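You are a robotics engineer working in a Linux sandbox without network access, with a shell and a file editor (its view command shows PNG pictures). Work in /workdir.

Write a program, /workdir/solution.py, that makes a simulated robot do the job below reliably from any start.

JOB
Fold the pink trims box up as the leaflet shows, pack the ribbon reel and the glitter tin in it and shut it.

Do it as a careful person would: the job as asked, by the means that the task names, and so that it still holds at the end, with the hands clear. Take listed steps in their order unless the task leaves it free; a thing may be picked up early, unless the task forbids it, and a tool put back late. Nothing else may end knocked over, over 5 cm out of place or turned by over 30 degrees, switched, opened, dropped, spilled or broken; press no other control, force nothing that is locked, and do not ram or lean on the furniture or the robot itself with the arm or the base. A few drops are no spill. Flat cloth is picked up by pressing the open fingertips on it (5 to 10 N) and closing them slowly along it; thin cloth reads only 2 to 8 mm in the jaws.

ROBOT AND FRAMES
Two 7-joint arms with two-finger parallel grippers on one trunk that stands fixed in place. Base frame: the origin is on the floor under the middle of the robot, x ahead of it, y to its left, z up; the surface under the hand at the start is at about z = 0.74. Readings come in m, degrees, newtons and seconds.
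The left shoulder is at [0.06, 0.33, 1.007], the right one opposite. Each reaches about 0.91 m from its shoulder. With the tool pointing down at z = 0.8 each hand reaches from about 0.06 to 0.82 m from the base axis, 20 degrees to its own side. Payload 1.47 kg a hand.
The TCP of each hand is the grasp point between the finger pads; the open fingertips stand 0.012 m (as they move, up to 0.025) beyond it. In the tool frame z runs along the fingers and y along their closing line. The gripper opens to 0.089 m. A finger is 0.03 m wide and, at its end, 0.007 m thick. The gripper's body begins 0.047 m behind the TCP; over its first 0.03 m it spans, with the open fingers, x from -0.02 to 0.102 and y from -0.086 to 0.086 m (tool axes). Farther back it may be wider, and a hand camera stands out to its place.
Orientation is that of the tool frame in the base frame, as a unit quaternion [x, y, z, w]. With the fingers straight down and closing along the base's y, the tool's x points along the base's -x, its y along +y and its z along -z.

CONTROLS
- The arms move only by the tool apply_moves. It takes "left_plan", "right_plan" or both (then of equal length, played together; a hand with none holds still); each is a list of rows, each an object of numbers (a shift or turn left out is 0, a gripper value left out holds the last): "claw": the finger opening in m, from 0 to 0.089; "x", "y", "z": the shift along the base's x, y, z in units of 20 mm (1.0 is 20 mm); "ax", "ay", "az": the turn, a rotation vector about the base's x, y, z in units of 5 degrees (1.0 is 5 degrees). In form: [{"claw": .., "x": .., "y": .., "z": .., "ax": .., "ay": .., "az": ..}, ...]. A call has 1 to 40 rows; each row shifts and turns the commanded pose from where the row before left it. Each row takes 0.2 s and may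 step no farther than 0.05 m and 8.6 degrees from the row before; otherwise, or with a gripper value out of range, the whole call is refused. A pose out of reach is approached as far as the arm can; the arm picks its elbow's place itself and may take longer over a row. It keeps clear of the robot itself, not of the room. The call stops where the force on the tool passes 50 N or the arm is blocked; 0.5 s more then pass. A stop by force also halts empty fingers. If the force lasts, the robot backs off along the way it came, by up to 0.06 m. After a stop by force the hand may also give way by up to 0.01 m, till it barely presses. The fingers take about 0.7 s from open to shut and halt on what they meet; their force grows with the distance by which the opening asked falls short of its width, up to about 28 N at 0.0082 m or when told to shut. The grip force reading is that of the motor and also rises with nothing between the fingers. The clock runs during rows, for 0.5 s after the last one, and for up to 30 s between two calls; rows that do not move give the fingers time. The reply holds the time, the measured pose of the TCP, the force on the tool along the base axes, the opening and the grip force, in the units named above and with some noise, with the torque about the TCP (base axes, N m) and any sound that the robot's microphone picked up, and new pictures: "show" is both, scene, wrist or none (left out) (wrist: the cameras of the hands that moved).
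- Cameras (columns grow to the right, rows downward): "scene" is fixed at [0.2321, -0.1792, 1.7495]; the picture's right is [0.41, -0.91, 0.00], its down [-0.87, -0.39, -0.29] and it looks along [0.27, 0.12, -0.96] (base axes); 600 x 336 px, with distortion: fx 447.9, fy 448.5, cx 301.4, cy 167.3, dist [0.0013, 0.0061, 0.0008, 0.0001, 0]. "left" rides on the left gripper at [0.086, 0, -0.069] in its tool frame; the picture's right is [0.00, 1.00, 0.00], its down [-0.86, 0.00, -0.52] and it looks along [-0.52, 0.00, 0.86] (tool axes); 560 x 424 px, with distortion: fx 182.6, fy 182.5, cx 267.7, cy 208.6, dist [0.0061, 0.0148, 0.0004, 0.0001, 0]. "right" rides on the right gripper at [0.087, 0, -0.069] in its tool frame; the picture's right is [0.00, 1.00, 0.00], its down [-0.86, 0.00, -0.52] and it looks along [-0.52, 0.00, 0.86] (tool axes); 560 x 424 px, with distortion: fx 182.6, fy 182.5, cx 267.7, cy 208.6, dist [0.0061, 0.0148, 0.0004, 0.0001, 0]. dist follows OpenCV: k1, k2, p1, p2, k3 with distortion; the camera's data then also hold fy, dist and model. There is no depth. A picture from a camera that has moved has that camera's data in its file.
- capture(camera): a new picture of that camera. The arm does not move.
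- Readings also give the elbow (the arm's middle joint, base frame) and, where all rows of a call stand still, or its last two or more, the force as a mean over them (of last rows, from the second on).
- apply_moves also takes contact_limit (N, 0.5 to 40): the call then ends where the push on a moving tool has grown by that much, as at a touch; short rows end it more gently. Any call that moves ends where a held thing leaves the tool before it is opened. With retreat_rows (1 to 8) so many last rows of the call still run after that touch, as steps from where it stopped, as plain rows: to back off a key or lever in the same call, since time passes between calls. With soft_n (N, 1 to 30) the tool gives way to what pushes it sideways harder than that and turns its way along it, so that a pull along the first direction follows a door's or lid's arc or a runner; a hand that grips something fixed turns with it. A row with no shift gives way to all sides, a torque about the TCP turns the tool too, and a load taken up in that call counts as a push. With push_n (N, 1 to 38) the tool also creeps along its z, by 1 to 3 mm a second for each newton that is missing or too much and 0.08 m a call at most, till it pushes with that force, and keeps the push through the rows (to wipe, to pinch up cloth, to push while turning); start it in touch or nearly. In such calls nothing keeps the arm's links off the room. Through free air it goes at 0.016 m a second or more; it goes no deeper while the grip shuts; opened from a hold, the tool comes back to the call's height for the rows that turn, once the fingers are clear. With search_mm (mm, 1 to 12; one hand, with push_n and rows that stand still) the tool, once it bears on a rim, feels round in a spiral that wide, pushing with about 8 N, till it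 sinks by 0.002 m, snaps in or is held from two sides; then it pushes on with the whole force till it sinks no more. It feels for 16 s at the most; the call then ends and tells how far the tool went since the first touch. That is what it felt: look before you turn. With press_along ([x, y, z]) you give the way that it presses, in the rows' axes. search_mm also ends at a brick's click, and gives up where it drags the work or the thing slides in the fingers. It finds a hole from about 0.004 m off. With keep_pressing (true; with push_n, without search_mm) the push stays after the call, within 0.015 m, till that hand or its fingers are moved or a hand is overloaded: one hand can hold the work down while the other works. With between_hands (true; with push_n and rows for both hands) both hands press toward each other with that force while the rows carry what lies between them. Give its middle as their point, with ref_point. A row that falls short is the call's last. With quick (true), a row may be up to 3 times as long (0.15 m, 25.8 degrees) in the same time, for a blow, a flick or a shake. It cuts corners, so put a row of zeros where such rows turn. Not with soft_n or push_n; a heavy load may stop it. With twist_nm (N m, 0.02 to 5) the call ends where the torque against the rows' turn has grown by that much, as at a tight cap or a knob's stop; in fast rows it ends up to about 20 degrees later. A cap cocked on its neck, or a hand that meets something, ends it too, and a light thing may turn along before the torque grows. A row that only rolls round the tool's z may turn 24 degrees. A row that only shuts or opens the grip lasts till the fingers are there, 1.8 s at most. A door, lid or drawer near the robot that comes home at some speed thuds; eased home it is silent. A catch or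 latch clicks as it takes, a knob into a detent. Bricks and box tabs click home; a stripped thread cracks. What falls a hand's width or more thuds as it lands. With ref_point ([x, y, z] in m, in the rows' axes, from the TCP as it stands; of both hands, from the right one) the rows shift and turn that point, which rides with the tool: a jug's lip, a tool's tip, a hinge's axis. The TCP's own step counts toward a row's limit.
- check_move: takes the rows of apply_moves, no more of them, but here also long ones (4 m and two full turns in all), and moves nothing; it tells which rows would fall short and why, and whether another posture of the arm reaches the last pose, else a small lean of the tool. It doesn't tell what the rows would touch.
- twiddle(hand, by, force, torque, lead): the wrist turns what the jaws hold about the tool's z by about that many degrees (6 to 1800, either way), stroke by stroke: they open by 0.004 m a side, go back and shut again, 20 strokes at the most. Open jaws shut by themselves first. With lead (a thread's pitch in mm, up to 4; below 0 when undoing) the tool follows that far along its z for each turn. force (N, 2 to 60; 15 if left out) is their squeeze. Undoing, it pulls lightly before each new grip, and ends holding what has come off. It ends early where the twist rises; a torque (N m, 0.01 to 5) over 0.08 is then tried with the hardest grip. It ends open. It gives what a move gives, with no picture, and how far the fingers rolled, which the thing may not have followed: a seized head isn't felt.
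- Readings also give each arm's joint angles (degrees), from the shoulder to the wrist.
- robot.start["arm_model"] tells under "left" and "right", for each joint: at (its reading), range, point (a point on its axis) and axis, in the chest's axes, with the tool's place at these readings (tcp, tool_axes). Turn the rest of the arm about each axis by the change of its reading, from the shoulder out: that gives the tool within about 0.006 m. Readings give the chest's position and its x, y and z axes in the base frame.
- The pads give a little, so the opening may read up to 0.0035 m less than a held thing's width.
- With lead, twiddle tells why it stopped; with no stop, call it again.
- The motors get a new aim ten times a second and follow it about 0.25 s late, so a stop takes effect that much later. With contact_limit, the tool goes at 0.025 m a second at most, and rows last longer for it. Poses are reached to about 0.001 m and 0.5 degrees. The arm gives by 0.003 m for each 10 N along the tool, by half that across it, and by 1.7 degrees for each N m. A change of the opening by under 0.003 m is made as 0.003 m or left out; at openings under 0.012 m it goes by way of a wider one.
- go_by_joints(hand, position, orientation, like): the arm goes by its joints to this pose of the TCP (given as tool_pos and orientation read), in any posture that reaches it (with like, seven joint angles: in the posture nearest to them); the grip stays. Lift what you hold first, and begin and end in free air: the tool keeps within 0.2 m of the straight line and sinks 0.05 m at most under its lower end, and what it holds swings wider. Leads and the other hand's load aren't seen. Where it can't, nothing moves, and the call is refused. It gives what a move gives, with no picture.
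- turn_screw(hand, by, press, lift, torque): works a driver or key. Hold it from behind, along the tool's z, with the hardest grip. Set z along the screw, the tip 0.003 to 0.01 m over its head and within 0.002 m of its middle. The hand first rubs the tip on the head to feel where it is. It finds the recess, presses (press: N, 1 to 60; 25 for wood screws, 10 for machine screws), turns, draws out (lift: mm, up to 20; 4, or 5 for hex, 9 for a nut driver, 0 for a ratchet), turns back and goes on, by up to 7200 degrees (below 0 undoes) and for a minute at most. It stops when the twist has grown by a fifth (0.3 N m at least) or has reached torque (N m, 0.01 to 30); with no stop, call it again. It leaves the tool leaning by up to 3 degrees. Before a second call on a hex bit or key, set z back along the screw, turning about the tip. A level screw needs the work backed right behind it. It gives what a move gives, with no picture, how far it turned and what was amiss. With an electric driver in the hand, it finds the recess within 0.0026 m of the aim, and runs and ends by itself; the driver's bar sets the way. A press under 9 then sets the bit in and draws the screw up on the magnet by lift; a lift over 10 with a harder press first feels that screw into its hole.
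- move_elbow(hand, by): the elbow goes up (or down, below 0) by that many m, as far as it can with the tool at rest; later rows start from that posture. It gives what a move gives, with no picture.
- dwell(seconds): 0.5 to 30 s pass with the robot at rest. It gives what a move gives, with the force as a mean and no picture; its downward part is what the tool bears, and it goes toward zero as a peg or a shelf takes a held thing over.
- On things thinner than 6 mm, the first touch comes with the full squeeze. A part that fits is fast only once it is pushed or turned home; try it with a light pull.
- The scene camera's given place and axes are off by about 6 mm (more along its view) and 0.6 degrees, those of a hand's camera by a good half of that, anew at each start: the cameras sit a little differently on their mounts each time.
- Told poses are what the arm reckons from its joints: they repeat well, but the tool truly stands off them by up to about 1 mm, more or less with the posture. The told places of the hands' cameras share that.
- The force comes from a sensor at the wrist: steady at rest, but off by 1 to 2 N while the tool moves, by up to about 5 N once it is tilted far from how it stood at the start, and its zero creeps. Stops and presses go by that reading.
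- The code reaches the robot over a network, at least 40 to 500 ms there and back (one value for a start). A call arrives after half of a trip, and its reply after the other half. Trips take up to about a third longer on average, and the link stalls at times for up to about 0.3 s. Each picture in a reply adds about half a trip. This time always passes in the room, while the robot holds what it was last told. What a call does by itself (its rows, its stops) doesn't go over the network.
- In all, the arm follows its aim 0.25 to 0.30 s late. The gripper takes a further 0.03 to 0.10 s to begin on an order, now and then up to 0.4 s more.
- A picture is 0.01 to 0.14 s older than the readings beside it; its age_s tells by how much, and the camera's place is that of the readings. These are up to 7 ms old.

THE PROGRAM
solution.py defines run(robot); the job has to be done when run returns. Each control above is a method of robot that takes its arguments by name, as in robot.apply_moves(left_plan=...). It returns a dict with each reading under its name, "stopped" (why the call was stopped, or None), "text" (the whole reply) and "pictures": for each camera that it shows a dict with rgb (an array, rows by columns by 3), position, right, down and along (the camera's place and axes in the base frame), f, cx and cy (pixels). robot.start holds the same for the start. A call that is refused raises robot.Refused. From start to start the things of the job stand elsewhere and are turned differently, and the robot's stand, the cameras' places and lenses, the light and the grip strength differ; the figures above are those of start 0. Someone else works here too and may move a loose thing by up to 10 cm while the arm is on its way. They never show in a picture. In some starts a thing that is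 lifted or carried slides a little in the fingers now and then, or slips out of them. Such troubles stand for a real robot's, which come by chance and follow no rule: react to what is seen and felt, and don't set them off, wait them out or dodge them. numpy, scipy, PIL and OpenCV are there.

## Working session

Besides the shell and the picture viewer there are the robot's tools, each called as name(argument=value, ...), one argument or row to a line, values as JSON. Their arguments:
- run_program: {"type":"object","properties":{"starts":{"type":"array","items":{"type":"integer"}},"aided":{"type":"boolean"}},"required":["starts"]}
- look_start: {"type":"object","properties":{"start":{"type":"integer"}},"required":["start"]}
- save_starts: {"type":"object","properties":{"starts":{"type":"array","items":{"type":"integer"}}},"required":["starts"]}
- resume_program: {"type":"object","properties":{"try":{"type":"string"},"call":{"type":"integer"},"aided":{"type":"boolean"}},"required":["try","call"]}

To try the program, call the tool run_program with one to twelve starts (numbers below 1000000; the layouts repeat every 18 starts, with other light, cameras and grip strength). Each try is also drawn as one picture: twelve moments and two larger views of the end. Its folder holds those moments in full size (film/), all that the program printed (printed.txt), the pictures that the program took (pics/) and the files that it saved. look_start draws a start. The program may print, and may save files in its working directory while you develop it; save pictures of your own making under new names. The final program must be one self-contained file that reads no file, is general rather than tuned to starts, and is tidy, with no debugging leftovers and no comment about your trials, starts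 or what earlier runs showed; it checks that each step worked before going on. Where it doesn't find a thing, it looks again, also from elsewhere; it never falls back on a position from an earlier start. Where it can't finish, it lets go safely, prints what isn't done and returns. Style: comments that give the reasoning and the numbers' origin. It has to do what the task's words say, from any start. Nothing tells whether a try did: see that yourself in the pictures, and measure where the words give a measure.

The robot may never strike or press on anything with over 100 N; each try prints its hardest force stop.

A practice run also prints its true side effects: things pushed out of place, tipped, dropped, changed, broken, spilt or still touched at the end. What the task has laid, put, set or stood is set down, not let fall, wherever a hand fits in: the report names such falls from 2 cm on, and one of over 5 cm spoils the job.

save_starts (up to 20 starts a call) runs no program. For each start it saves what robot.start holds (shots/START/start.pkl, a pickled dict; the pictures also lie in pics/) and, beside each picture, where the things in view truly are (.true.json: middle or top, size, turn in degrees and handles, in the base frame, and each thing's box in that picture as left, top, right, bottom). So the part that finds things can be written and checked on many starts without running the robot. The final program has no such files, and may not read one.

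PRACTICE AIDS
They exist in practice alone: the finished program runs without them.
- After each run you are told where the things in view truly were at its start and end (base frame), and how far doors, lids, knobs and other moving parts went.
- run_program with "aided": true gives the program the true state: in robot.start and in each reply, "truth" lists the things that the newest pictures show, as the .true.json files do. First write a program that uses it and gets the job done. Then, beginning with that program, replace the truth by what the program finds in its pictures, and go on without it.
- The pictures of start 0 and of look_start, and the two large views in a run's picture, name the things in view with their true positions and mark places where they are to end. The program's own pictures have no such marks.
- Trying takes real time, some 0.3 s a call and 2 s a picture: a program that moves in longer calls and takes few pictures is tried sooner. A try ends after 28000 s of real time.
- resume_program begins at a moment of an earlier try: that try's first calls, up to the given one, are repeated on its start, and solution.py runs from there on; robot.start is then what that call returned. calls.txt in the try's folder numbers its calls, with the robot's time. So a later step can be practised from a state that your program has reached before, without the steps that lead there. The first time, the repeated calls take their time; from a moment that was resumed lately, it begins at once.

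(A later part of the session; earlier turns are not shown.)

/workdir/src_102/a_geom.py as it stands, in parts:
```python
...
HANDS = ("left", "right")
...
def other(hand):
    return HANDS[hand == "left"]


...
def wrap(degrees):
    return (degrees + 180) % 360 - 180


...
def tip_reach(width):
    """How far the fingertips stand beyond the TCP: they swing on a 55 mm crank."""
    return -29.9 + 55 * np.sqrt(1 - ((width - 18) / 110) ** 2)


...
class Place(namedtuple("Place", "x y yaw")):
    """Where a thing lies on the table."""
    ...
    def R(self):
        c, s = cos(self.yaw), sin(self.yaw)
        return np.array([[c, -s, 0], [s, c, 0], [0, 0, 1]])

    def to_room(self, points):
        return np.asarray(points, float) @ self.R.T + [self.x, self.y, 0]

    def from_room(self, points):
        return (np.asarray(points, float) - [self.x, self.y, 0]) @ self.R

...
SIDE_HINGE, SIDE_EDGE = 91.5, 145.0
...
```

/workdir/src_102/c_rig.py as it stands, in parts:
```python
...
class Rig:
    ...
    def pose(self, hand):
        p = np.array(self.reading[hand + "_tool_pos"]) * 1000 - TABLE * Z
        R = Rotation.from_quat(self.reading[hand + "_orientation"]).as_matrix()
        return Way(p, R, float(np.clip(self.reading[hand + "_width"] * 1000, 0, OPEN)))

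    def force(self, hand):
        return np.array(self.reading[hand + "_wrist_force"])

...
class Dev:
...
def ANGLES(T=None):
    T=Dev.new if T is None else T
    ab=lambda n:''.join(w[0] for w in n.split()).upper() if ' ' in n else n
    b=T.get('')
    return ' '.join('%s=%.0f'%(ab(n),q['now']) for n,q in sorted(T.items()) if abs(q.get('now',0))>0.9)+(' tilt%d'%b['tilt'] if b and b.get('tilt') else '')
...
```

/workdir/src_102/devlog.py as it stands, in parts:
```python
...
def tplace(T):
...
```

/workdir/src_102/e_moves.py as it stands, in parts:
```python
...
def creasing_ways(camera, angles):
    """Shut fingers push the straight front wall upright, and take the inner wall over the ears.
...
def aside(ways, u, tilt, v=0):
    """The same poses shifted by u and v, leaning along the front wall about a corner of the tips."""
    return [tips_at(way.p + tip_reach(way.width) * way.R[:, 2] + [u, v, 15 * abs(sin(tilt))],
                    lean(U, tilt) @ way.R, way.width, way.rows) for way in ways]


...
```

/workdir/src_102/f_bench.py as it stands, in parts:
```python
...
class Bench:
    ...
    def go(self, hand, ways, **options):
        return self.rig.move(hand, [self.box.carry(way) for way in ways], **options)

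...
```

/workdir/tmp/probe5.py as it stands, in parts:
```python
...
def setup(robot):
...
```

```bash
cd /workdir && sed -n 244,365p runs/103_start527/calls.txt | awk '{printf "%s:%s:%s  ", $1,$2,$4} END {print ""}'; ls runs/103_start527/film; ls runs/099_start413 runs/100_start408 runs/101_start408; tail -30 runs/101_start408/printed.txt; sed -n '/^if __name__\|^def run/,$p' runs/101_start408/solution.py | head -80
```

```text
244:542.1:apply_moves  245:551.5:apply_moves  246:553.8:apply_moves  247:557.0:apply_moves  248:559.0:apply_moves  249:560.9:apply_moves  250:562.9:apply_moves  251:564.7:apply_moves  252:566.8:go_by_joints  253:568.8:apply_moves  254:570.3:apply_moves  255:573.7:go_by_joints  256:574.0:capture  257:575.6:apply_moves  258:578.2:go_by_joints  259:578.5:capture  260:582.0:go_by_joints  261:583.4:apply_moves  262:586.4:go_by_joints  263:586.6:capture  264:588.4:apply_moves  265:591.0:apply_moves  266:593.9:apply_moves  267:595.0:apply_moves  268:597.2:go_by_joints  269:597.5:capture  270:598.7:apply_moves  271:607.9:apply_moves  272:609.8:apply_moves  273:612.4:apply_moves  274:614.5:apply_moves  275:616.1:apply_moves  276:618.7:go_by_joints  277:620.7:apply_moves  278:622.6:apply_moves  279:625.7:go_by_joints  280:626.0:capture  281:627.5:apply_moves  282:630.2:go_by_joints  283:630.4:capture  284:634.0:go_by_joints  285:635.3:apply_moves  286:638.7:go_by_joints  287:638.9:capture  288:641.3:apply_moves  289:643.8:apply_moves  290:646.8:apply_moves  291:648.1:apply_moves  292:649.9:go_by_joints  293:650.1:capture  294:651.3:apply_moves  295:660.0:apply_moves  296:662.2:apply_moves  297:664.6:apply_moves  298:666.5:apply_moves  299:668.3:apply_moves  300:669.7:apply_moves  301:671.6:go_by_joints  302:673.6:apply_moves  303:675.3:apply_moves  304:677.9:go_by_joints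  305:678.1:capture  306:679.8:apply_moves  307:683.0:go_by_joints  308:683.3:capture  309:687.6:go_by_joints  310:689.0:apply_moves  311:692.7:go_by_joints  312:692.9:capture  313:694.5:apply_moves  314:697.0:apply_moves  315:700.1:apply_moves  316:701.6:apply_moves  317:706.5:go_by_joints  318:706.9:capture  319:708.1:apply_moves  320:716.8:apply_moves  321:718.9:apply_moves  322:721.8:apply_moves  323:724.0:apply_moves  324:726.4:apply_moves  325:729.5:apply_moves  326:732.2:apply_moves  327:734.1:apply_moves  328:738.3:apply_moves  329:739.8:apply_moves  330:741.4:apply_moves  331:746.5:go_by_joints  332:748.5:apply_moves  333:750.1:apply_moves  334:753.6:go_by_joints  335:753.9:capture  336:755.4:apply_moves  337:758.7:go_by_joints  338:758.9:capture  339:765.9:go_by_joints  340:769.6:go_by_joints  341:769.8:capture  342:771.9:apply_moves  343:775.0:apply_moves  344:776.6:apply_moves  345:778.0:apply_moves  346:781.3:go_by_joints  347:781.5:capture  348:782.6:apply_moves  349:784.0:apply_moves  350:787.2:apply_moves  351:788.5:apply_moves  352:789.9:apply_moves  353:791.2:apply_moves  354:795.8:apply_moves  355:799.0:apply_moves  356:801.5:apply_moves  357:805.3:apply_moves  358:808.5:dwell  359:811.7:apply_moves  360:813.1:apply_moves  361:816.4:go_by_joints  362:817.7:apply_moves  363:820.4:go_by_joints  364:820.6:capture  365:822.4:apply_moves  
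00_0s.png
01_55s.png
02_112s.png
03_181s.png
04_264s.png
05_386s.png
06_551s.png
07_660s.png
08_796s.png
09_921s.png
10_1054s.png
11_1237s.png
runs/099_start413:
calls.txt
dev.txt
film
film.png
joints.txt
pics
printed.txt
solution.py

runs/100_start408:
calls.txt
film
film.png
pics
printed.txt
solution.py

runs/101_start408:
calls.txt
dev.txt
film
film.png
joints.txt
pics
printed.txt
solution.py
def run(robot):
    job=make(Job,robot); rig=job.rig
    rs=[robot.capture(camera=c) for c in ('scene','left')]
    T=tdict(*[r.get('truth') for r in rs]); B=job.box=tplace(T)
    out=open('/workdir/tmp/last.txt','w',buffering=1)
    def show():
        o=''
        for h in HANDS:
            w=rig.pose(h); o+=' %s %s F%s'%(h[0],B.from_room(w.p+w.R[:,2]*tip_reach(w.width)),rig.force(h)@B.R)
        t=tplace(Dev.new) if Dev.new else B
        print(o,ANGLES(),B.from_room([t.x,t.y,0])[:2],file=out)
    show()
    edge=Edge(np.array([91.5,-25,0]),U,SIDE_EDGE-SIDE_HINGE,V,V)
    for way in edge.under(5.8,0)+edge.arc(16.3,130):
        try: job.go('left',[way],show='wrist')
        except Miss as m: print(m,file=out); break
        show()
```

```bash
cd /workdir && cat src/devlog.py; for f in src/*.py; do if grep -q '^#DEV' $f; then echo "=== $f"; sed -n '/^#DEV/,$p' $f; fi; done | head -150; cat runs/099_start413/solution.py; cat runs/101_start408/solution.py | head -12; diff -r src src_102 -x __pycache__ && echo src same
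```

```text
import time,pickle,json,os
from e_moves import *
PIV={'':(0,0),'left side':(-91.5,0),'right side':(91.5,0),'back wall':(0,71.5),'front wall':(0,-71.5),'inside':(0,2),'lid':(0,124.8),'lid flap':(0,257.8),'wall top':(0,-124.3),'inner wall':(0,-131.5)}
def tplace(T):
    A=[];B=[]
    for n,p in PIV.items():
        if n in T:
            q=T[n]; c=q.get('pivot') or q.get('centre') or q.get('top')
            if abs(p[1])>100 and c[2]>0.743: continue
            A.append(p); B.append(np.array(c[:2])*1000)
    if len(A)<3:
        q=T.get(''); return q and Place(q['centre'][0]*1000,q['centre'][1]*1000,q['yaw'])
    A=np.array(A)@[1,1j]; B=np.array(B)@[1,1j]
    th=np.angle(((B-B.mean())*(A-A.mean()).conj()).sum()); o=B.mean()-np.exp(1j*th)*A.mean()
    return Place(o.real,o.imag,np.degrees(th))
def tdict(*ts): return {q['name'].replace('pink trims box','').strip():q for t in ts for q in (t or [])}
T0=time.time()
def SEEN(job,what,box,fitted,share,views):
    T=tdict(*[getattr(v,'truth',None) for v in views]); B=tplace(T)
    ab=lambda n:''.join(w[0] for w in n.split()).upper() if ' ' in n else n
    o='%s %.0f %.0f %.1f share %.2f/%d'%(what,*box,share,len(LAST['misses']))
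    if B: o+=' err%s %.1f'%(B.from_room([box.x,box.y,0])[:2],wrap(box.yaw-B.yaw))
    if what!='glance': o+=' | '+' '.join('%s=%s/%s'%(ab(n),'%.0f'%fitted[n] if n in fitted else '-','%.0f'%T[n]['now'] if n in T and 'now' in T[n] else '?') for n in PANELS if n in fitted or abs(T.get(n,{}).get('now',0))>1.5)
    if what=='survey' and len(job.outcomes)>1:
        i=np.argsort(-LAST['scores'])[:3]; o+=' | best '+' '.join('%s:%.0f'%('/'.join('%d'%a for a in LAST['states'][k].values()),LAST['scores'][k]-LAST['scores'][0]) for k in i)
    SAY(o)
    if Dev.keep: keep(job,what,views)
def PLANNED(job,plan):
    work,hold,spare=plan
    if not work: return SAY('plan none')
    d=work.option.detail
    o='plan %s %s score %.0f spare %.0f'%(work.hand,('hinge%s along%s cam%s'%(d.hinge[:2],d.along[:2],d.camera[:2]) if isinstance(d,Edge) else ''),job.planner.score,spare)
    if hold: w=hold.option.ways[-1]; o+=' hold %s z%s x%s'%(hold.option.detail.point,(w.R[:,2]*100).round(),(w.R[:,0]*100).round())
    SAY(o)
def FOUND(what,place,score,views):
    if what.split()[0] in('ribbon','glitter'): return
    T=tdict(*[getattr(v,'truth',None) for v in views]); q=[q for n,q in T.items() if n and what in n]
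    o='found %s %s %.2f'%(what,np.array(place),score)
    if q and what not in('box','leaflet'): q=q[0]; o+=' err %s true z %.0f tilt %s'%(np.array(place[:2])-np.array(q['centre'][:2])*1000,q['centre'][2]*1000-740,q.get('tilt'))
    SAY(o)
def disc_text(spots,T):
    o=''
    for place,score in DISCS[-2:]:
        if place is None: continue
        near=[(np.linalg.norm(np.array(T[n]['centre'][:2])*1000-place[:2]),n) for n in('ribbon reel','glitter tin') if n in T]
        e,n=min(near) if near else (999,'? ?')
        o+=' %.2f:%s'%(score,'%s~%.1f'%(n.split()[1],e) if e<25 else 'NONE(%d,%d)'%place[:2])
    if len(spots)==2 and 'ribbon reel' in T and np.linalg.norm(np.array(T['ribbon reel']['centre'][:2])*1000-spots[0][:2])>25: o+=' ORDER'
    DISCS.clear(); return o
def FOUND_DISCS(what,spots,views):
    SAY('discs',what,len(spots),disc_text(spots,tdict(*[getattr(v,'truth',None) for v in views])))
    if Dev.keep: keep(Dev.job,'discs_'+what,views)
def END(job):
    SAY('===== end real %.0f sim %.0f'%(time.time()-T0,job.rig.reading['time']))
def keep(job,what,views):
    os.makedirs('seen',exist_ok=True)
    pickle.dump(dict(what=what,box=job.box and tuple(job.box),angles=dict(job.angles),outcomes=job.outcomes,pinching=job.pinching,views=[v.raw for v in views],cams={n:(c.mount,c.grey) for n,c in job.rig.cameras.items()}),open('seen/%03d_%s.pkl'%(Dev.n,what),'wb'))
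Dev.step=None; Dev.resume=None
Dev.first=lambda steps:[w for w,_,_ in steps].index(Dev.step) if Dev.step else 0
def STEP(job,what):
    SAY('=====',what,job.attempt,'real %.0f sim %.0f'%(time.time()-T0,job.rig.reading['time']))
    save(job,what)
    if Dev.stop and Dev.stop in what or job.attempt>=Dev.tries: raise GiveUp('dev stop')
def save(job,what):
    os.makedirs('state',exist_ok=True)
    st={k:v for k,v in vars(job).items() if k not in('rig','planner','room','views')}
    pickle.dump(dict(step=what,job=st,room=vars(job.room),out=job.planner.out,aim=job.rig.aim,clicks=job.rig.clicks,cams={n:(c.mount,c.grey) for n,c in job.rig.cameras.items()},reading={k:v for k,v in job.rig.reading.items() if k not in('pictures','truth')},model=Dev.model),open('state/%03d.pkl'%Dev.n,'wb'))
Dev.offset=None; Dev.slow=False; Dev.tries=9; Dev.keep=True; Dev.scan=False; Dev.stop=None; Dev.model=None
class Spy:
    """counts calls, remembers truth"""
    def __init__(s,robot,state=None):
        s._r=robot; s.Refused=robot.Refused; s.start=dict(robot.start)
        if state: s.start={**state['reading'],**state['model']}
        Dev.model={k:s.start[k] for k in('arm_model','chest axes','chest position')}
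    def __getattr__(s,n):
        f=getattr(s._r,n)
        def g(**k):
            Dev.n+=1
            r=f(**k)
            if r.get('pictures'): Dev.new=tdict(r.get('truth')); Dev.last=r
            return r
        return g
_view=Rig.view
def view(self,name,picture=None):
    picture=picture or self.robot.capture(camera=name)['pictures'][name]
    if name not in self.cameras and name in getattr(Dev,'cams',{}):
        c=self.cameras[name]=Camera(name,picture); c.mount,c.grey=Dev.cams[name]
    v=_view(self,name,picture); v.truth=Dev.last.get('truth'); v.name=name
    p=dict(picture); p['png']=cv2.imencode('.png',p.pop('rgb'))[1]
    v.raw=dict(cam=name,pic=p,truth=v.truth,balls=np.vstack([np.column_stack([self.arms[h].balls(self.joints(h),self.pose(h).width)[0],ARM_RADII]) for h in HANDS]))
    return v
Rig.view=view
def make(Job,robot):
    import glob
    if isinstance(Dev.resume,str):
        fs=[f for f in glob.glob('/workdir/runs/%s*/state/*.pkl'%Dev.resume) for r in [pickle.load(open(f,'rb'))['reading']] if abs(r['time']-robot.start['time'])<40 and np.abs(np.subtract(r['right_joint angles']+r['left_joint angles'],robot.start['right_joint angles']+robot.start['left_joint angles'])).max()<1]
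        f=min(fs,key=lambda f:abs(pickle.load(open(f,'rb'))['reading']['time']-robot.start['time'])); Dev.resume=f.split('/')[3],int(f[-7:-4])
    run,call=Dev.resume or (None,0)
    st=pickle.load(open(glob.glob('/workdir/runs/%s/state/%03d.pkl'%(run,call))[0],'rb')) if run else None
    Dev.n=call; job=Dev.job=Job(Spy(robot,st))
    if st:
        vars(job).update(st['job']); vars(job.room).update(st['room']); job.planner.out=st['out']; job.rig.aim=st['aim']; job.rig.clicks=st['clicks']; Dev.cams=st['cams']; Dev.step=st['step'].replace('crease the inner wall','roll the inner wall over')
    if Dev.foreign is not None:
        rig=job.rig; rig.reading=robot.start; rig.aim={h:rig.pose(h) for h in HANDS}; job.planner.out=list(HANDS); job.views=[]
        job.outcomes=Dev.foreign; job.survey()
    return job
Dev.foreign=Dev.offset2=None
=== src/b_sight.py
#DEV
LAST={}
def FITLOG(l): LAST.update(l)
def STATELOG(states,scores): LAST['states']=states; LAST['scores']=scores.copy()
DISCS=[]
def DISCLOG(place,score): DISCS.append((place,score))
=== src/c_rig.py
#DEV
class Dev:
    n=0; job=None; loud=False; tag=''; truth={}; new={}; file=None
np.set_printoptions(precision=1,suppress=True,linewidth=200)
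def SAY(*a):
    if Dev.file is None: Dev.file=open('dev.txt','w',buffering=1)
    print('#%d'%Dev.n,*a,file=Dev.file)
def ANGLES(T=None):
    T=Dev.new if T is None else T
    ab=lambda n:''.join(w[0] for w in n.split()).upper() if ' ' in n else n
    b=T.get('')
    return ' '.join('%s=%.0f'%(ab(n),q['now']) for n,q in sorted(T.items()) if abs(q.get('now',0))>0.9)+(' tilt%d'%b['tilt'] if b and b.get('tilt') else '')
def LOG(rig,hand,end,options):
    r=rig.reading
    ex=[l for l in r['text'].split('\n') if not l.startswith(('time','left_','right_','chest','left joints allow','right joints allow','stops so far'))]
    w=rig.pose(hand); B=Dev.job.box if Dev.job and Dev.job.box else Place(0,0,0)
    o='  %s tip%s e%s F%s w%.0f'%(hand[0],B.from_room(w.p+w.R[:,2]*tip_reach(w.width)),(w.p-end.p)@B.R,rig.force(hand)@B.R,w.width)
    open('joints.txt','a').write('%d %s %s %s\n'%(Dev.n,hand,'J' if 'like' in options else 'M',' '.join(map(str,rig.joints(hand)))))
    if 'like' in options:
        d=np.abs(options['like']-rig.joints(hand)).max()
        o='  %s jump %s'%(hand[0],rig.joints(hand).round().astype(int))+(' LIKE %s'%np.round(options['like']).astype(int) if d>25 else '')
    if 'show' in options:
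        import devlog; t=devlog.tplace(Dev.new)
        o+=' '+ANGLES()+(' box%s'%B.from_room([t.x,t.y,0])[:2] if t else '')
    if ex: o+=' :: '+' '.join(ex).replace('the force on the tool changed by as much as was asked; the commanded pose now lies on the row\'s line, as far along as the tool got','TOUCH')[:200]
    SAY(o)
=== src/f_bench.py
#DEV
from devlog import *
import sys; sys.path.insert(0,'/workdir/tmp')
from probe5 import *
def run(robot): trial(robot,-5)
import sys,pickle; sys.path.insert(0,'/workdir/tmp')
from probe5 import *
def run(robot):
    job=make(Job,robot); rig=job.rig
    rs=[robot.capture(camera=c) for c in ('scene','left')]
    T=tdict(*[r.get('truth') for r in rs]); B=job.box=tplace(T)
    out=open('/workdir/tmp/last.txt','w',buffering=1)
    def show():
        o=''
        for h in HANDS:
            w=rig.pose(h); o+=' %s %s F%s'%(h[0],B.from_room(w.p+w.R[:,2]*tip_reach(w.width)),rig.force(h)@B.R)
        t=tplace(Dev.new) if Dev.new else B
src same
```

View /workdir/runs/103_start527/film/06_551s.png

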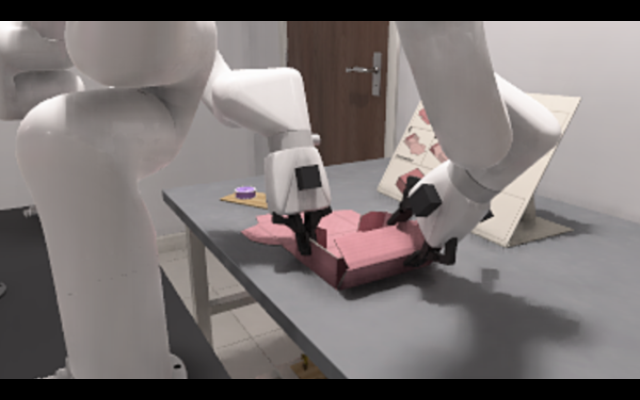

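```bash
cd /workdir && cat tmp/probe5.py; cat tmp/probe4.py | head -60; sed -n 1,215p solution.py
```

```text
import sys; sys.path.insert(0,'/workdir/src')
from g_job import *
def setup(robot):
    Dev.resume=None
    job=make(Job,robot); rig=job.rig
    rs=[robot.capture(camera=c) for c in ('scene','left','right')]
    T=tdict(*[r.get('truth') for r in rs]); B=tplace(T)
    job.angles={n:T[n]['now'] for n in PANELS if n in T and abs(T[n].get('now',0))>1}
    hand=max(HANDS,key=lambda h:rig.pose(h).p[2]); holder=other(hand)
    for h in HANDS: rig.aim[h]=rig.aim[h]._replace(width=0)
    job.box=B; w=rig.pose(hand); R=B.R.T@w.R
    camera=U*np.sign(R[0,0]); tip=B.from_room(w.p+w.R[:,2]*tip_reach(w.width))
    best=min(product((-35,0,35),(-12,0,12)),key=lambda s:(lambda a:np.abs(a.R-R).sum()*100+abs((a.p+a.R[:,2]*tip_reach(0))[0]-tip[0]))(aside(creasing_ways(camera,job.angles),*s,v=-3)[0]))
    a=aside(creasing_ways(camera,job.angles),*best,v=-3)[0]
    print(hand,camera,best,'tip',tip,'want',a.p+a.R[:,2]*tip_reach(0),ANGLES(T),B, 'holder',B.from_room(rig.pose(holder).p))
    return job,hand,camera,best
def dump():
    for l in open('dev.txt'):
        if 'FW=' in l or 'WT=' in l: print(re.sub(r'(L.E|R.E)=\d+ ','',l.strip())[:150])
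def trial(robot,off,angles={'front wall':40}):
    job,hand,camera,slant=setup(robot)
    job.box=Place(*job.box.to_room([0,off,0])[:2],job.box.yaw)
    ways=aside(creasing_ways(camera,angles)+closing_ways(camera),*slant,v=-3)
    for a,b in ((0,14),(14,18),(18,26),(26,-4)): job.go(hand,ways[a:b],show='wrist')
    print('touch',job.go(hand,ways[-4:],contact_limit=20,show='wrist'))
    job.squeeze_home(hand,camera,slant)
    open('/workdir/tmp/last.txt','w').write(''.join(re.sub(r'(L.E|R.E|LS|RS)=\d+ ','',l)[:170].rstrip()+'\n' for l in open('dev.txt') if 'WT=' in l))
import sys; sys.path.insert(0,'/workdir/src')
from g_job import *
def tuck(camera, angle, flap, rear):
    radius = np.interp(flap, (60, 95, 128), (36, 33, 28))
    return jaws_at(on_lid(angle, 134.5 + radius * cos(flap), radius * sin(flap)), on_lid(angle, rear), camera)
def trial(robot,off,rear,f0,f1):
    job=make(Job,robot); rig=job.rig
    rs=[robot.capture(camera=c) for c in ('scene','left','right')]
    T=tdict(*[r.get('truth') for r in rs]); B=tplace(T)
    hand=max(HANDS,key=lambda h:rig.pose(h).width); holder=other(hand)
    rig.aim[holder]=rig.aim[holder]._replace(width=0)
    camera=U*np.sign((B.R.T@rig.pose(hand).R[:,0])[0])
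    job.box=Place(*B.to_room(off)[:2],B.yaw)
    go=lambda ways,**k: job.go(hand,ways,show='wrist',**k)
    go([lid_way(camera, 46, radius, tilt) for radius, tilt in ((107, 0), (rear, -14))])
    go([tuck(camera, 46, flap,rear) for flap in (50, 65, 80, 95, 112, f0)])
    rig.shift(holder, 0, 24); rig.shift(holder, -70 * rig.pose(holder).R[:, 2]); rig.shift(holder, B.R @ [0, -120, 40])
    rig.wait(2)
    fl=lambda a:np.interp(a,(46,69),(f0,f1))
    go([tuck(camera,a,fl(a),rear) for a in (52,58)])
    go([tuck(camera,a,fl(a),rear) for a in (64,69)],contact_limit=7)
    go([tuck(camera,a,fl(a),rear) for a in (74,)],contact_limit=7)
    go([lid_way(camera, 76, 100, 12, width, 1) for width in (45, 55, 65, 75, OPEN)])
    go([lid_way(camera, a, 112, 25) for a in (80,84,87)],contact_limit=12)
    for l in open('dev.txt'):
        if 'lid=' in l: print(re.sub(r'(FW|IW|L.E|R.E|LS|RS|WT)=\d+ ','',l.strip()))
"""Fold the pink trims box from its flat blank, pack the ribbon reel and the glitter tin, and shut it.

In each step one hand holds the blank while the other folds a panel. After each attempt both hands
go away and a model of the blank is fitted to new pictures. That tells where the box lies and how
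its panels stand, and so whether the step is done or has to be tried again.
"""
import re
from collections import namedtuple
from functools import partial
from itertools import product

import cv2
import numpy as np
from scipy.spatial.transform import Rotation

# Lengths are in mm and angles in degrees; metres appear only where the robot is addressed.
# Two frames are used, both with z = 0 on the table: the room (the robot's base axes) and
# the box (origin in the middle of its base, U along the front wall, V toward the lid).
U, V, Z = np.eye(3)
TABLE = 740.0
HANDS = ("left", "right")
OPEN = 89.0


class Miss(Exception):
    """An attempt that went wrong and can be made again."""


class GiveUp(Exception):
    """A step that cannot be completed; the text says which."""


def other(hand):
    return HANDS[hand == "left"]


def unit(vector):
    return np.asarray(vector, float) / np.linalg.norm(vector)


def sin(degrees):
    return np.sin(np.radians(degrees))


def cos(degrees):
    return np.cos(np.radians(degrees))


def wrap(degrees):
    return (degrees + 180) % 360 - 180


def heading(degrees):
    return np.array([cos(degrees), sin(degrees), 0.0])


def turn(axis, degrees):
    return Rotation.from_rotvec(unit(axis) * degrees, degrees=True).as_matrix()


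def lean(toward, degrees):
    """The rotation that tips an upright hand's wrist toward a level direction."""
    return turn(np.cross(Z, toward), degrees)


def upright(camera):
    """Tool axes with the fingers straight down and the camera on the given side."""
    return np.column_stack([camera, np.cross(-Z, camera), -Z])


def tip_reach(width):
    """How far the fingertips stand beyond the TCP: they swing on a 55 mm crank."""
    return -29.9 + 55 * np.sqrt(1 - ((width - 18) / 110) ** 2)


# A pose of a hand: TCP, tool axes, opening, and the least number of rows to take to it.
Way = namedtuple("Way", "p R width rows", defaults=[1])


def tips_at(point, R, width, rows=1, offset=(0, 0)):
    """The pose that puts the middle between the fingertips (plus a tool x, y offset) at a point."""
    return Way(np.asarray(point, float) - R @ [*offset, tip_reach(width)], R, width, rows)


def pad_at(point, R, width, side, rows=1, corner=np.zeros(3)):
    """The pose that puts the end of the pad of the finger on `side` at a point: the middle
    of that 30 mm edge, or its corner in the direction `corner`."""
    offset = 15 * np.sign(R[:, 0] @ corner), width / 2 * np.sign(R[:, 1] @ side)
    return tips_at(point, R, width, rows, offset)


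def raised(way, by):
    return way._replace(p=way.p + by * Z, rows=1)


class Place(namedtuple("Place", "x y yaw")):
    """Where a thing lies on the table."""

    @property
    def R(self):
        c, s = cos(self.yaw), sin(self.yaw)
        return np.array([[c, -s, 0], [s, c, 0], [0, 0, 1]])

    def to_room(self, points):
        return np.asarray(points, float) @ self.R.T + [self.x, self.y, 0]

    def from_room(self, points):
        return (np.asarray(points, float) - [self.x, self.y, 0]) @ self.R

    def carry(self, way):
        return way._replace(p=self.to_room(way.p), R=self.R @ way.R)


# ---------------------------------------------------------------------------------------
# The blank, as measured on its pictures. The card is 3 mm thick and folds about its middle.

CARD = 3.0
SIDE_HINGE, SIDE_EDGE = 91.5, 145.0
EAR_HINGE = 68.0
WALL_HINGE, WALL_HEIGHT = 71.5, 53.3
FRONT_EDGE = 183.0
WING_HINGE, WING_EDGE = 87.0, 132.6
FLAP_HINGE, FLAP_EDGE = 257.8, 303.0

# A panel hangs on its parent by a crease through `hinge`; `out` points away from the crease.
Panel = namedtuple("Panel", "parent hinge out outline")


def mirrored(half):
    return half + [(-u, v) for u, v in half[::-1]]


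def make_panels():
    panels = {
        "base": Panel(None, (0, 0), V, mirrored([(91.5, -71.5), (91.5, 71.5)])),
        "front wall": Panel("base", (0, -71.5), -V, mirrored([(93, -124.3), (93, -71.5)])),
        "wall top": Panel("front wall", (0, -124.3), -V, mirrored([(93, -131.5), (93, -124.3)])),
        "inner wall": Panel("wall top", (0, -131.5), -V, mirrored(
            [(35, -183.3), (35, -186.4), (66, -186.4), (66, -183.3), (86.5, -183.3), (89.4, -131.5)])),
        "back wall": Panel("base", (0, 71.5), V, mirrored([(92, 71.5), (92, 124.8)])),
        "lid": Panel("back wall", (0, 124.8), V, mirrored([(87, 124.8), (87, 257.8)])),
        "lid flap": Panel("lid", (0, 257.8), V, mirrored([(82.5, 257.8), (71.2, 303)])),
    }
    ear = [(94.5, 68), (143.3, 68), (143.3, 108.5), (133.5, 129.1), (94.5, 129.1)]
    wing = [(87, 130), (109.5, 143), (123.5, 161), (132.6, 181), (132.6, 234.5), (87, 252)]
    for s, name in ((1, "right"), (-1, "left")):
        panels[name + " side"] = Panel("base", (s * 91.5, 0), s * U, [
            (s * 91.5, -68), (s * 145, -68), (s * 145, 68), (s * 91.5, 68)])
        panels[name + " lid wing"] = Panel("lid", (s * 87, 0), s * U, [(s * u, v) for u, v in wing])
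        for e, end in ((1, "back"), (-1, "front")):
            panels[f"{name} {end} ear"] = Panel(
                name + " side", (0, e * 68), e * V, [(s * u, e * v) for u, v in ear])
    return panels


PANELS = make_panels()
# The rolled front wall locks itself and the sides, at these angles by its outline.
ROLLED = {"front wall": 88, "wall top": 82, "inner wall": 97,
          "left side": 90, "right side": 90, "left front ear": 90, "right front ear": 90}


def named(sign):
    return "right" if sign > 0 else "left"


def is_rolled(angles):
    return angles.get("inner wall", 0) > 85


def fold(angles):
    """For each panel, the rotation and shift that take it from the flat blank to its place."""
    frames = {}
    for name, panel in PANELS.items():
        R, shift = frames.get(panel.parent, (np.eye(3), np.zeros(3)))
        angle = angles.get(name, 0)
        if angle:
            hinge = np.array([*panel.hinge, CARD / 2])
            bend = turn(np.cross(panel.out, Z), angle)
            R, shift = R @ bend, R @ (hinge - bend @ hinge) + shift
        frames[name] = R, shift
    return frames


def along_outline(outline, spacing):
    """Points at most `spacing` apart round a closed outline."""
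    corners = np.array(outline, float)
    return np.vstack([np.linspace(a, b, int(np.linalg.norm(b - a) / spacing) + 1, endpoint=False)
                      for a, b in zip(corners, np.roll(corners, -1, 0))])


def card_points(angles, spacing=15):
    """Points on the rims of all panels, in the box frame."""
    points = []
    for name, (R, shift) in fold(angles).items():
        rim = along_outline(PANELS[name].outline, spacing)
        points.append(np.column_stack([rim, np.full(len(rim), CARD / 2)]) @ R.T + shift)
    return np.vstack(points)


# ---------------------------------------------------------------------------------------
# The arms. The robot keeps clear of itself only by stopping short, and not of the room at
# all, so postures are chosen beforehand on a model made of balls.

CAMERA_MOUNT = np.array([86.0, 0, -69])
# Tool x, y, z and radius: the camera, its bracket, the body's front corner, the body and the wrist.
BODY_BALLS = np.array([(*CAMERA_MOUNT, 24), (55, 0, -100, 16), (14, 0, -62, 24), (0, 0, -80, 38),
                       (0, 0, -115, 42), (0, 0, -155, 42), (0, 0, -200, 45), (0, 0, -247, 48)])
HAND_RADII = np.concatenate([[14, 14, 16, 16, 18, 18, 20, 20], BODY_BALLS[:, 3]])
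ARM_RADII = np.concatenate([HAND_RADII, [55, 45, 42, 42, 50, 70, 60, 60, 60, 70]])
# The robot's own guard keeps a hand farther from the other upper arm and shoulder than their size calls for.
BERTHS = np.concatenate([ARM_RADII[:-4], [80, 85, 90, 135]])
FINGER_BALLS, SHOULDER_BALLS = 6, 3  # the first and the last so many


def hand_balls(p, R, width):
```

```bash
cd /workdir && cat > tmp/probe6.py <<'EOF'
from probe5 import *
def estimate(job,hand,camera,slant):
    """the box as the program believed it, from the two hands' poses"""
    rig=job.rig; B=job.box; holder=other(hand)
    w=rig.pose(hand); a=aside(creasing_ways(camera,job.angles),*slant,v=-3)[0]
    Rz=w.R@a.R.T; yaw=np.degrees(np.arctan2(Rz[1,0],Rz[0,0]))
    h=rig.pose(holder); tip=h.p+h.R[:,2]*tip_reach(0); t=B.from_room(tip)
    spot=np.array([np.sign(t[0])*SIDE_HINGE,min((0,18),key=lambda v:abs(v-t[1])),0])
    E=Place(0,0,yaw); o=tip-E.to_room(spot); E=Place(o[0],o[1],yaw)
    return E,t
def step(robot):
    job,hand,camera,slant=setup(robot); rig=job.rig; B=job.box
    E,t=estimate(job,hand,camera,slant)
    out=open('/workdir/tmp/last.txt','w',buffering=1)
    print('slant',slant,'camera',camera,'holder tip',t,'z',(B.R.T@rig.pose(other(hand)).R[:,2]*100).round(),'est err',B.from_room([E.x,E.y,0]),wrap(E.yaw-B.yaw),job.angles,file=out)
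    job.box=E
    def show():
        o=''
        for h in HANDS:
            w=rig.pose(h); o+=' %s %s F%s'%(h[0],B.from_room(w.p+w.R[:,2]*tip_reach(w.width)),rig.force(h)@B.R)
        t=tplace(Dev.new) if Dev.new else B
        print(o,ANGLES(),t and B.from_room([t.x,t.y,0])[:2],file=out)
    ways=aside(creasing_ways(camera,job.angles),*slant,v=-3)
    for way in ways[:16]:
        try: job.go(hand,[way],show='both')
        except Miss as m: print(m,file=out); show(); break
        show()
EOF
cat > solution.py <<'EOF'
import sys; sys.path.insert(0,'/workdir/tmp')
from probe6 import *
def run(robot): step(robot)
EOF
```

```text
(no output)
```

resume_program(
  try="103_start527",
  call=244,
  aided=true,
)

```text
start 527: the program ran to its end; ended at 566 s after 19 calls; force stops 1, the hardest at 50 N; side effects: trims box inner is still touched; trims box left side is still touched; picture: runs/104_start527/film.png
truly, at the start (base frame, m): pink trims box middle [0.46, -0.197, 0.741], turned -34.0 degrees; ribbon reel middle [0.433, 0.257, 0.755], turned -150.0 degrees; pink trims box inside top [0.461, -0.196, 0.743], turned -34.0 degrees; glitter tin middle [0.478, 0.179, 0.754], turned -150.0 degrees; pink trims box left side middle [0.362, -0.131, 0.741], turned to -0.0 degrees (shut 90.0, open 0.0); pink trims box back wall middle [0.515, -0.116, 0.741], turned to -0.0 degrees (shut 90.0, open 0.0); pink trims box front wall middle [0.405, -0.278, 0.741], turned to -0.0 degrees (shut 90.0, open 0.0); pink trims box left back ear middle [0.417, -0.05, 0.741], turned to 0.0 degrees (shut 90.0, open 0.0); pink trims box left front ear middle [0.308, -0.212, 0.741], turned to -0.0 degrees (shut 90.0, open 0.0); pink trims box wall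 top middle [0.388, -0.303, 0.741], turned to -0.0 degrees (shut 90.0, open 0.0); ribbon board middle [0.456, 0.218, 0.743], turned -150.0 degrees; pink trims box right side middle [0.558, -0.263, 0.741], turned to -0.0 degrees (shut 90.0, open 0.0); pink trims box inner wall middle [0.372, -0.328, 0.741], turned to 0.0 degrees (shut 90.0, open 0.0); pink trims box right back ear middle [0.613, -0.182, 0.741], turned to 0.0 degrees (shut 90.0, open 0.0); pink trims box right front ear middle [0.503, -0.344, 0.741], turned to -0.0 degrees (shut 90.0, open 0.0); pink trims box lid middle [0.567, -0.039, 0.741], turned to 0.0 degrees (shut 90.0, open 0.0)
truly, at the end (base frame, m): pink trims box middle [0.464, -0.193, 0.742], turned -1.0 degrees; ribbon reel middle [0.433, 0.257, 0.755], turned -150.0 degrees; pink trims box inside top [0.464, -0.192, 0.743], turned -1.0 degrees; pink trims box left side middle [0.373, -0.191, 0.768], turned to 89.7 degrees (shut 90.0, open 0.0); pink trims box right front ear middle [0.532, -0.269, 0.774], turned to 78.7 degrees (shut 90.0, open 0.0); pink trims box inner wall middle [0.462, -0.28, 0.803], turned to 9.8 degrees (shut 90.0, open 0.0); pink trims box left back ear middle [0.404, -0.125, 0.768], turned to 93.5 degrees (shut 90.0, open 0.0); pink trims box front wall middle [0.462, -0.284, 0.76], turned to 44.8 degrees (shut 90.0, open 0.0); pink trims box wall top middle [0.462, -0.3, 0.782], turned to 80.6 degrees (shut 90.0, open 0.0); pink trims box right side middle [0.561, -0.196, 0.768], turned to 77.5 degrees (shut 90.0, open 0.0); pink trims box left front ear middle [0.4, -0.262, 0.768], turned to 86.5 degrees (shut 90.0, open 0.0); pink trims box right back ear middle [0.535, -0.128, 0.774], turned to 92.7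 degrees (shut 90.0, open 0.0); pink trims box back wall middle [0.467, -0.095, 0.742], turned to -0.2 degrees (shut 90.0, open 0.0); pink trims box left lid wing middle [0.362, 0.004, 0.742], turned to 0.2 degrees (shut 90.0, open 0.0); pink trims box lid middle [0.469, -0.002, 0.742], turned to 0.1 degrees (shut 90.0, open 0.0); pink trims box right lid wing middle [0.576, -0.002, 0.742], turned to 0.2 degrees (shut 90.0, open 0.0)
truly, parts that move: pink trims box left side turns from 90 (shut) to 0 (open) degrees: -0 at the start, -0 to 125.8 on the way, 89.7 at the end; pink trims box back wall turns from 90 (shut) to 0 (open) degrees: -0 at the start, -0.3 to 0.1 on the way, -0.2 at the end; pink trims box front wall turns from 90 (shut) to 0 (open) degrees: -0 at the start, -0 to 90.5 on the way, 44.8 at the end; pink trims box left back ear turns from 90 (shut) to 0 (open) degrees: 0 at the start, 0 to 161.7 on the way, 93.5 at the end; pink trims box left front ear turns from 90 (shut) to 0 (open) degrees: -0 at the start, -0 to 137.5 on the way, 86.5 at the end; pink trims box wall top turns from 90 (shut) to 0 (open) degrees: -0 at the start, -0 to 91 on the way, 80.6 at the end; pink trims box right side turns from 90 (shut) to 0 (open) degrees: -0 at the start, -0 to 130.6 on the way, 77.5 at the end; pink trims box inner wall turns from 90 (shut) to 0 (open) degrees: 0 at the start, 0 to 13.6 on the way, 9.8 at the end
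right [1. 0. 0.] (35, 12) tip [  34.7 -104.7  185.7] want [  35.  -116.7   66.9] FW=47 IW=5 LBE=94 LFE=87 LS=90 RBE=93 RFE=79 RS=78 WT=45 Place(x=np.float64(463.6687359838901), y=np.float64(-194.24663256992906), yaw=np.float64(-1.9518898992610567)) holder [-91.8  26.8  48.6]
```

```bash
cd /workdir && cp tmp/final_102.py solution.py; cat tmp/last.txt; ls runs/104*/pics
```

```text
slant (35, 12) camera [1. 0. 0.] holder tip [-91.8  18.6  25.7] z [  0. -34. -94.] est err [-1.8 -5.9  0. ] -4.067741802253039 {'front wall': 46.8, 'wall top': 44.6, 'inner wall': 5.3, 'right side': 77.5, 'right back ear': 92.7, 'right front ear': 78.7, 'left side': 89.8, 'left back ear': 93.5, 'left front ear': 86.7}
 l [-91.8  18.5  25.5] F[-0.4 -0.3  0.3] r [  27.5 -129.1   78.9] F[-0.1  0.1 -0.2] FW=47 IW=5 LBE=94 LFE=87 LS=90 RBE=93 RFE=79 RS=78 WT=45 [-0.   0.1]
 l [-91.8  18.5  25.5] F[-0.3 -0.1  0.3] r [  25.9 -142.    82. ] F[-0.3  0.1 -0.6] FW=46 IW=5 LBE=94 LFE=87 LS=90 RBE=93 RFE=79 RS=78 WT=43 [-0. -0.]
 l [-91.8  18.5  25.5] F[-0.6 -0.1  0.3] r [  26.2 -138.6   88.6] F[-0.1 -0.2 -0.1] FW=46 IW=5 LBE=94 LFE=87 LS=90 RBE=93 RFE=79 RS=78 WT=43 [-0.   0.1]
 l [-91.7  18.4  25.5] F[-0.3 -0.3  0.4] r [  26.5 -135.7   94.3] F[-0.3 -0.  -0.7] FW=46 IW=5 LBE=94 LFE=87 LS=90 RBE=93 RFE=79 RS=78 WT=43 [ 0.2 -0. ]
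 l [-91.8  18.4  25.5] F[-0.3 -0.3  0.5] r [  27.3 -121.2  104.8] F[-0.7  0.2 -0.4] FW=46 IW=5 LBE=94 LFE=87 LS=90 RBE=93 RFE=79 RS=78 WT=43 [0. 0.]
 l [-91.8  18.6  25.5] F[-0.4 -0.4  0.3] r [ 29.6 -96.5 110.9] F[0.1 0.2 0.1] FW=46 IW=5 LBE=94 LFE=87 LS=90 RBE=93 RFE=79 RS=78 WT=43 [0. 0.]
 l [-91.8  18.4  25.4] F[-0.2 -0.3  0.3] r [ 31.4 -74.6 109.7] F[-0.2  0.1 -0.2] FW=46 IW=5 LBE=94 LFE=87 LS=90 RBE=93 RFE=79 RS=78 WT=43 [0. 0.]
 l [-91.8  18.5  25.4] F[-0.2 -0.2  0.4] r [ 32.3 -56.6  99.9] F[-0.2 -0.1 -0.2] FW=48 IW=6 LBE=94 LFE=87 LS=90 RBE=93 RFE=79 RS=78 WT=45 [0.2 0.3]
 l [-91.8  18.6  25.4] F[-0.4  0.1  0.4] r [ 32.8 -46.8  88.3] F[-0.3 -0.   0. ] FW=52 IW=6 LBE=94 LFE=87 LS=90 RBE=93 RFE=79 RS=78 WT=49 [0.2 0.4]
 l [-91.8  18.6  25.3] F[-0.5  0.4  0.4] r [ 33.5 -43.2  74.1] F[-0.5 -0.6  1.3] FW=53 IW=7 LBE=94 LFE=87 LS=90 RBE=93 RFE=79 RS=78 WT=60 [0.2 0.4]
 l [-91.9  18.8  25.3] F[-0.8  0.9  0.4] r [ 33.6 -43.5  66.7] F[ 0.  -0.9  2.5] FW=52 IW=8 LBE=94 LFE=87 LS=90 RBE=93 RFE=79 RS=78 WT=68 [0.2 0.6]
 l [-91.9  18.7  25.3] F[-0.9  1.3  0.3] r [ 34.  -45.9  59. ] F[ 0.1 -1.6  4.5] FW=46 IW=10 LBE=94 LFE=87 LS=90 RBE=93 RFE=79 RS=78 WT=82 [0.1 0.6]
 l [-91.9  18.7  25.4] F[-0.7  0.8  0.5] r [ 33.4 -49.1  52. ] F[-0.2 -1.6  4.3] FW=40 IW=11 LBE=94 LFE=86 LS=90 RBE=93 RFE=79 RS=78 WT=87 [0.1 0.6]
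 l [-91.7  18.9  25.4] F[-1.1  1.7  0.6] r [ 33.  -52.2  45.6] F[-0.7 -1.3  3.6] FW=36 IW=11 LBE=94 LFE=86 LS=90 RBE=93 RFE=79 RS=78 WT=91 [0.1 0.7]
 l [-91.8  18.8  25.3] F[-0.4  0.9  0.4] r [ 33.  -52.2  45.5] F[-0.8 -1.6  4. ] FW=36 IW=11 LBE=94 LFE=86 LS=90 RBE=93 RFE=79 RS=78 WT=91 [0.1 0.7]
 l [-91.6  18.6  25.6] F[-0.   0.3  0.3] r [ 33.1 -48.   49.9] F[-1.7 -1.5  2.9] FW=45 IW=10 LBE=94 LFE=86 LS=90 RBE=93 RFE=79 RS=78 WT=81 [0.4 0.7]
286_scene.json
286_scene.png
287_left.json
287_left.png
288_right.json
288_right.png
289_right.json
289_right.png
289_scene.json
289_scene.png
290_right.json
290_right.png
290_scene.json
290_scene.png
291_right.json
291_right.png
291_scene.json
291_scene.png
292_right.json
292_right.png
292_scene.json
292_scene.png
293_right.json
293_right.png
293_scene.json
293_scene.png
294_right.json
294_right.png
294_scene.json
294_scene.png
295_right.json
295_right.png
295_scene.json
295_scene.png
296_right.json
296_right.png
296_scene.json
296_scene.png
297_right.json
297_right.png
297_scene.json
297_scene.png
298_right.json
298_right.png
298_scene.json
298_scene.png
299_right.json
299_right.png
299_scene.json
299_scene.png
300_right.json
300_right.png
300_scene.json
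300_scene.png
301_right.json
301_right.png
301_scene.json
301_scene.png
302_right.json
302_right.png
302_scene.json
302_scene.png
303_right.json
303_right.png
303_scene.json
303_scene.png
304_right.json
304_right.png
304_scene.json
304_scene.png
```

```bash
cd /workdir && cat > solution.py <<'EOF'
import sys; sys.path.insert(0,'/workdir/tmp')
from probe6 import *
def run(robot): step(robot)
EOF
sed -i 's/for way in ways\[:16\]/for way in ways[:17]/' tmp/probe6.py
```

```text
(no output)
```

resume_program(
  try="103_start527",
  call=223,
  aided=true,
)

```text
start 527: the program ran to its end; ended at 518 s after 17 calls; force stops 1, the hardest at 52 N; side effects: trims box inner is still touched; trims box right side is still touched; picture: runs/105_start527/film.png
truly, at the start (base frame, m): pink trims box middle [0.46, -0.197, 0.741], turned -34.0 degrees; ribbon reel middle [0.433, 0.257, 0.755], turned -150.0 degrees; pink trims box inside top [0.461, -0.196, 0.743], turned -34.0 degrees; glitter tin middle [0.478, 0.179, 0.754], turned -150.0 degrees; pink trims box left side middle [0.362, -0.131, 0.741], turned to -0.0 degrees (shut 90.0, open 0.0); pink trims box back wall middle [0.515, -0.116, 0.741], turned to -0.0 degrees (shut 90.0, open 0.0); pink trims box front wall middle [0.405, -0.278, 0.741], turned to -0.0 degrees (shut 90.0, open 0.0); pink trims box left back ear middle [0.417, -0.05, 0.741], turned to 0.0 degrees (shut 90.0, open 0.0); pink trims box left front ear middle [0.308, -0.212, 0.741], turned to -0.0 degrees (shut 90.0, open 0.0); pink trims box wall top middle [0.388, -0.303, 0.741], turned to -0.0 degrees (shut 90.0, open 0.0); ribbon board middle [0.456, 0.218, 0.743], turned -150.0 degrees; pink trims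 box right side middle [0.558, -0.263, 0.741], turned to -0.0 degrees (shut 90.0, open 0.0); pink trims box inner wall middle [0.372, -0.328, 0.741], turned to 0.0 degrees (shut 90.0, open 0.0); pink trims box right back ear middle [0.613, -0.182, 0.741], turned to 0.0 degrees (shut 90.0, open 0.0); pink trims box right front ear middle [0.503, -0.344, 0.741], turned to -0.0 degrees (shut 90.0, open 0.0); pink trims box lid middle [0.567, -0.039, 0.741], turned to 0.0 degrees (shut 90.0, open 0.0)
truly, at the end (base frame, m): pink trims box middle [0.463, -0.195, 0.741], turned -2.0 degrees; ribbon reel middle [0.433, 0.257, 0.755], turned -150.0 degrees; pink trims box inside top [0.463, -0.193, 0.743], turned -2.0 degrees; glitter tin middle [0.478, 0.179, 0.754], turned -150.0 degrees; pink trims box right side middle [0.555, -0.198, 0.768], turned to 90.1 degrees (shut 90.0, open 0.0); pink trims box inner wall middle [0.462, -0.233, 0.791], turned to 13.5 degrees (shut 90.0, open 0.0); pink trims box right back ear middle [0.527, -0.13, 0.768], turned to 92.8 degrees (shut 90.0, open 0.0); pink trims box wall top middle [0.461, -0.262, 0.795], turned to 84.9 degrees (shut 90.0, open 0.0); pink trims box left front ear middle [0.398, -0.253, 0.768], turned to 106.0 degrees (shut 90.0, open 0.0); pink trims box front wall middle [0.461, -0.266, 0.768], turned to 90.5 degrees (shut 90.0, open 0.0); pink trims box left side middle [0.372, -0.192, 0.768], turned to 90.4 degrees (shut 90.0, open 0.0); pink trims box right front ear middle [0.523, -0.265, 0.768], turned to 90.0 degrees (shut 90.0, open 0.0); pink trims box left back ear middle [0.403, -0.126, 0.768], turned to 93.5 degrees (shut 90.0, open 0.0); pink trims box back wall middle [0.466, -0.096, 0.741],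 turned to 0.0 degrees (shut 90.0, open 0.0); pink trims box right lid wing middle [0.577, -0.004, 0.742], turned to 0.1 degrees (shut 90.0, open 0.0); pink trims box lid middle [0.47, -0.003, 0.742], turned to -0.0 degrees (shut 90.0, open 0.0)
truly, parts that move: pink trims box left side turns from 90 (shut) to 0 (open) degrees: -0 at the start, -0 to 125.8 on the way, 90.4 at the end; pink trims box back wall turns from 90 (shut) to 0 (open) degrees: -0 at the start, -0.2 to 0.1 on the way, 0 at the end; pink trims box front wall turns from 90 (shut) to 0 (open) degrees: -0 at the start, -0 to 90.6 on the way, 90.5 at the end; pink trims box left back ear turns from 90 (shut) to 0 (open) degrees: 0 at the start, 0 to 161.7 on the way, 93.5 at the end; pink trims box left front ear turns from 90 (shut) to 0 (open) degrees: -0 at the start, -0 to 137.5 on the way, 106 at the end; pink trims box wall top turns from 90 (shut) to 0 (open) degrees: -0 at the start, -0 to 86.3 on the way, 84.9 at the end; pink trims box right side turns from 90 (shut) to 0 (open) degrees: -0 at the start, -0 to 130.6 on the way, 90.1 at the end; pink trims box inner wall turns from 90 (shut) to 0 (open) degrees: 0 at the start, 0 to 15.3 on the way, 13.5 at the end
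right [1. 0. 0.] (-35, 0) tip [ -35.5 -173.1  128. ] want [ -35.  -173.2   35.1] FW=35 IW=1 LBE=94 LFE=79 LS=72 RBE=93 RFE=85 RS=90 WT=6 Place(x=np.float64(461.62603350346126), y=np.float64(-195.39613934969998), yaw=np.float64(-1.1829461345792116)) holder [91.5 30.8 46.3]
```

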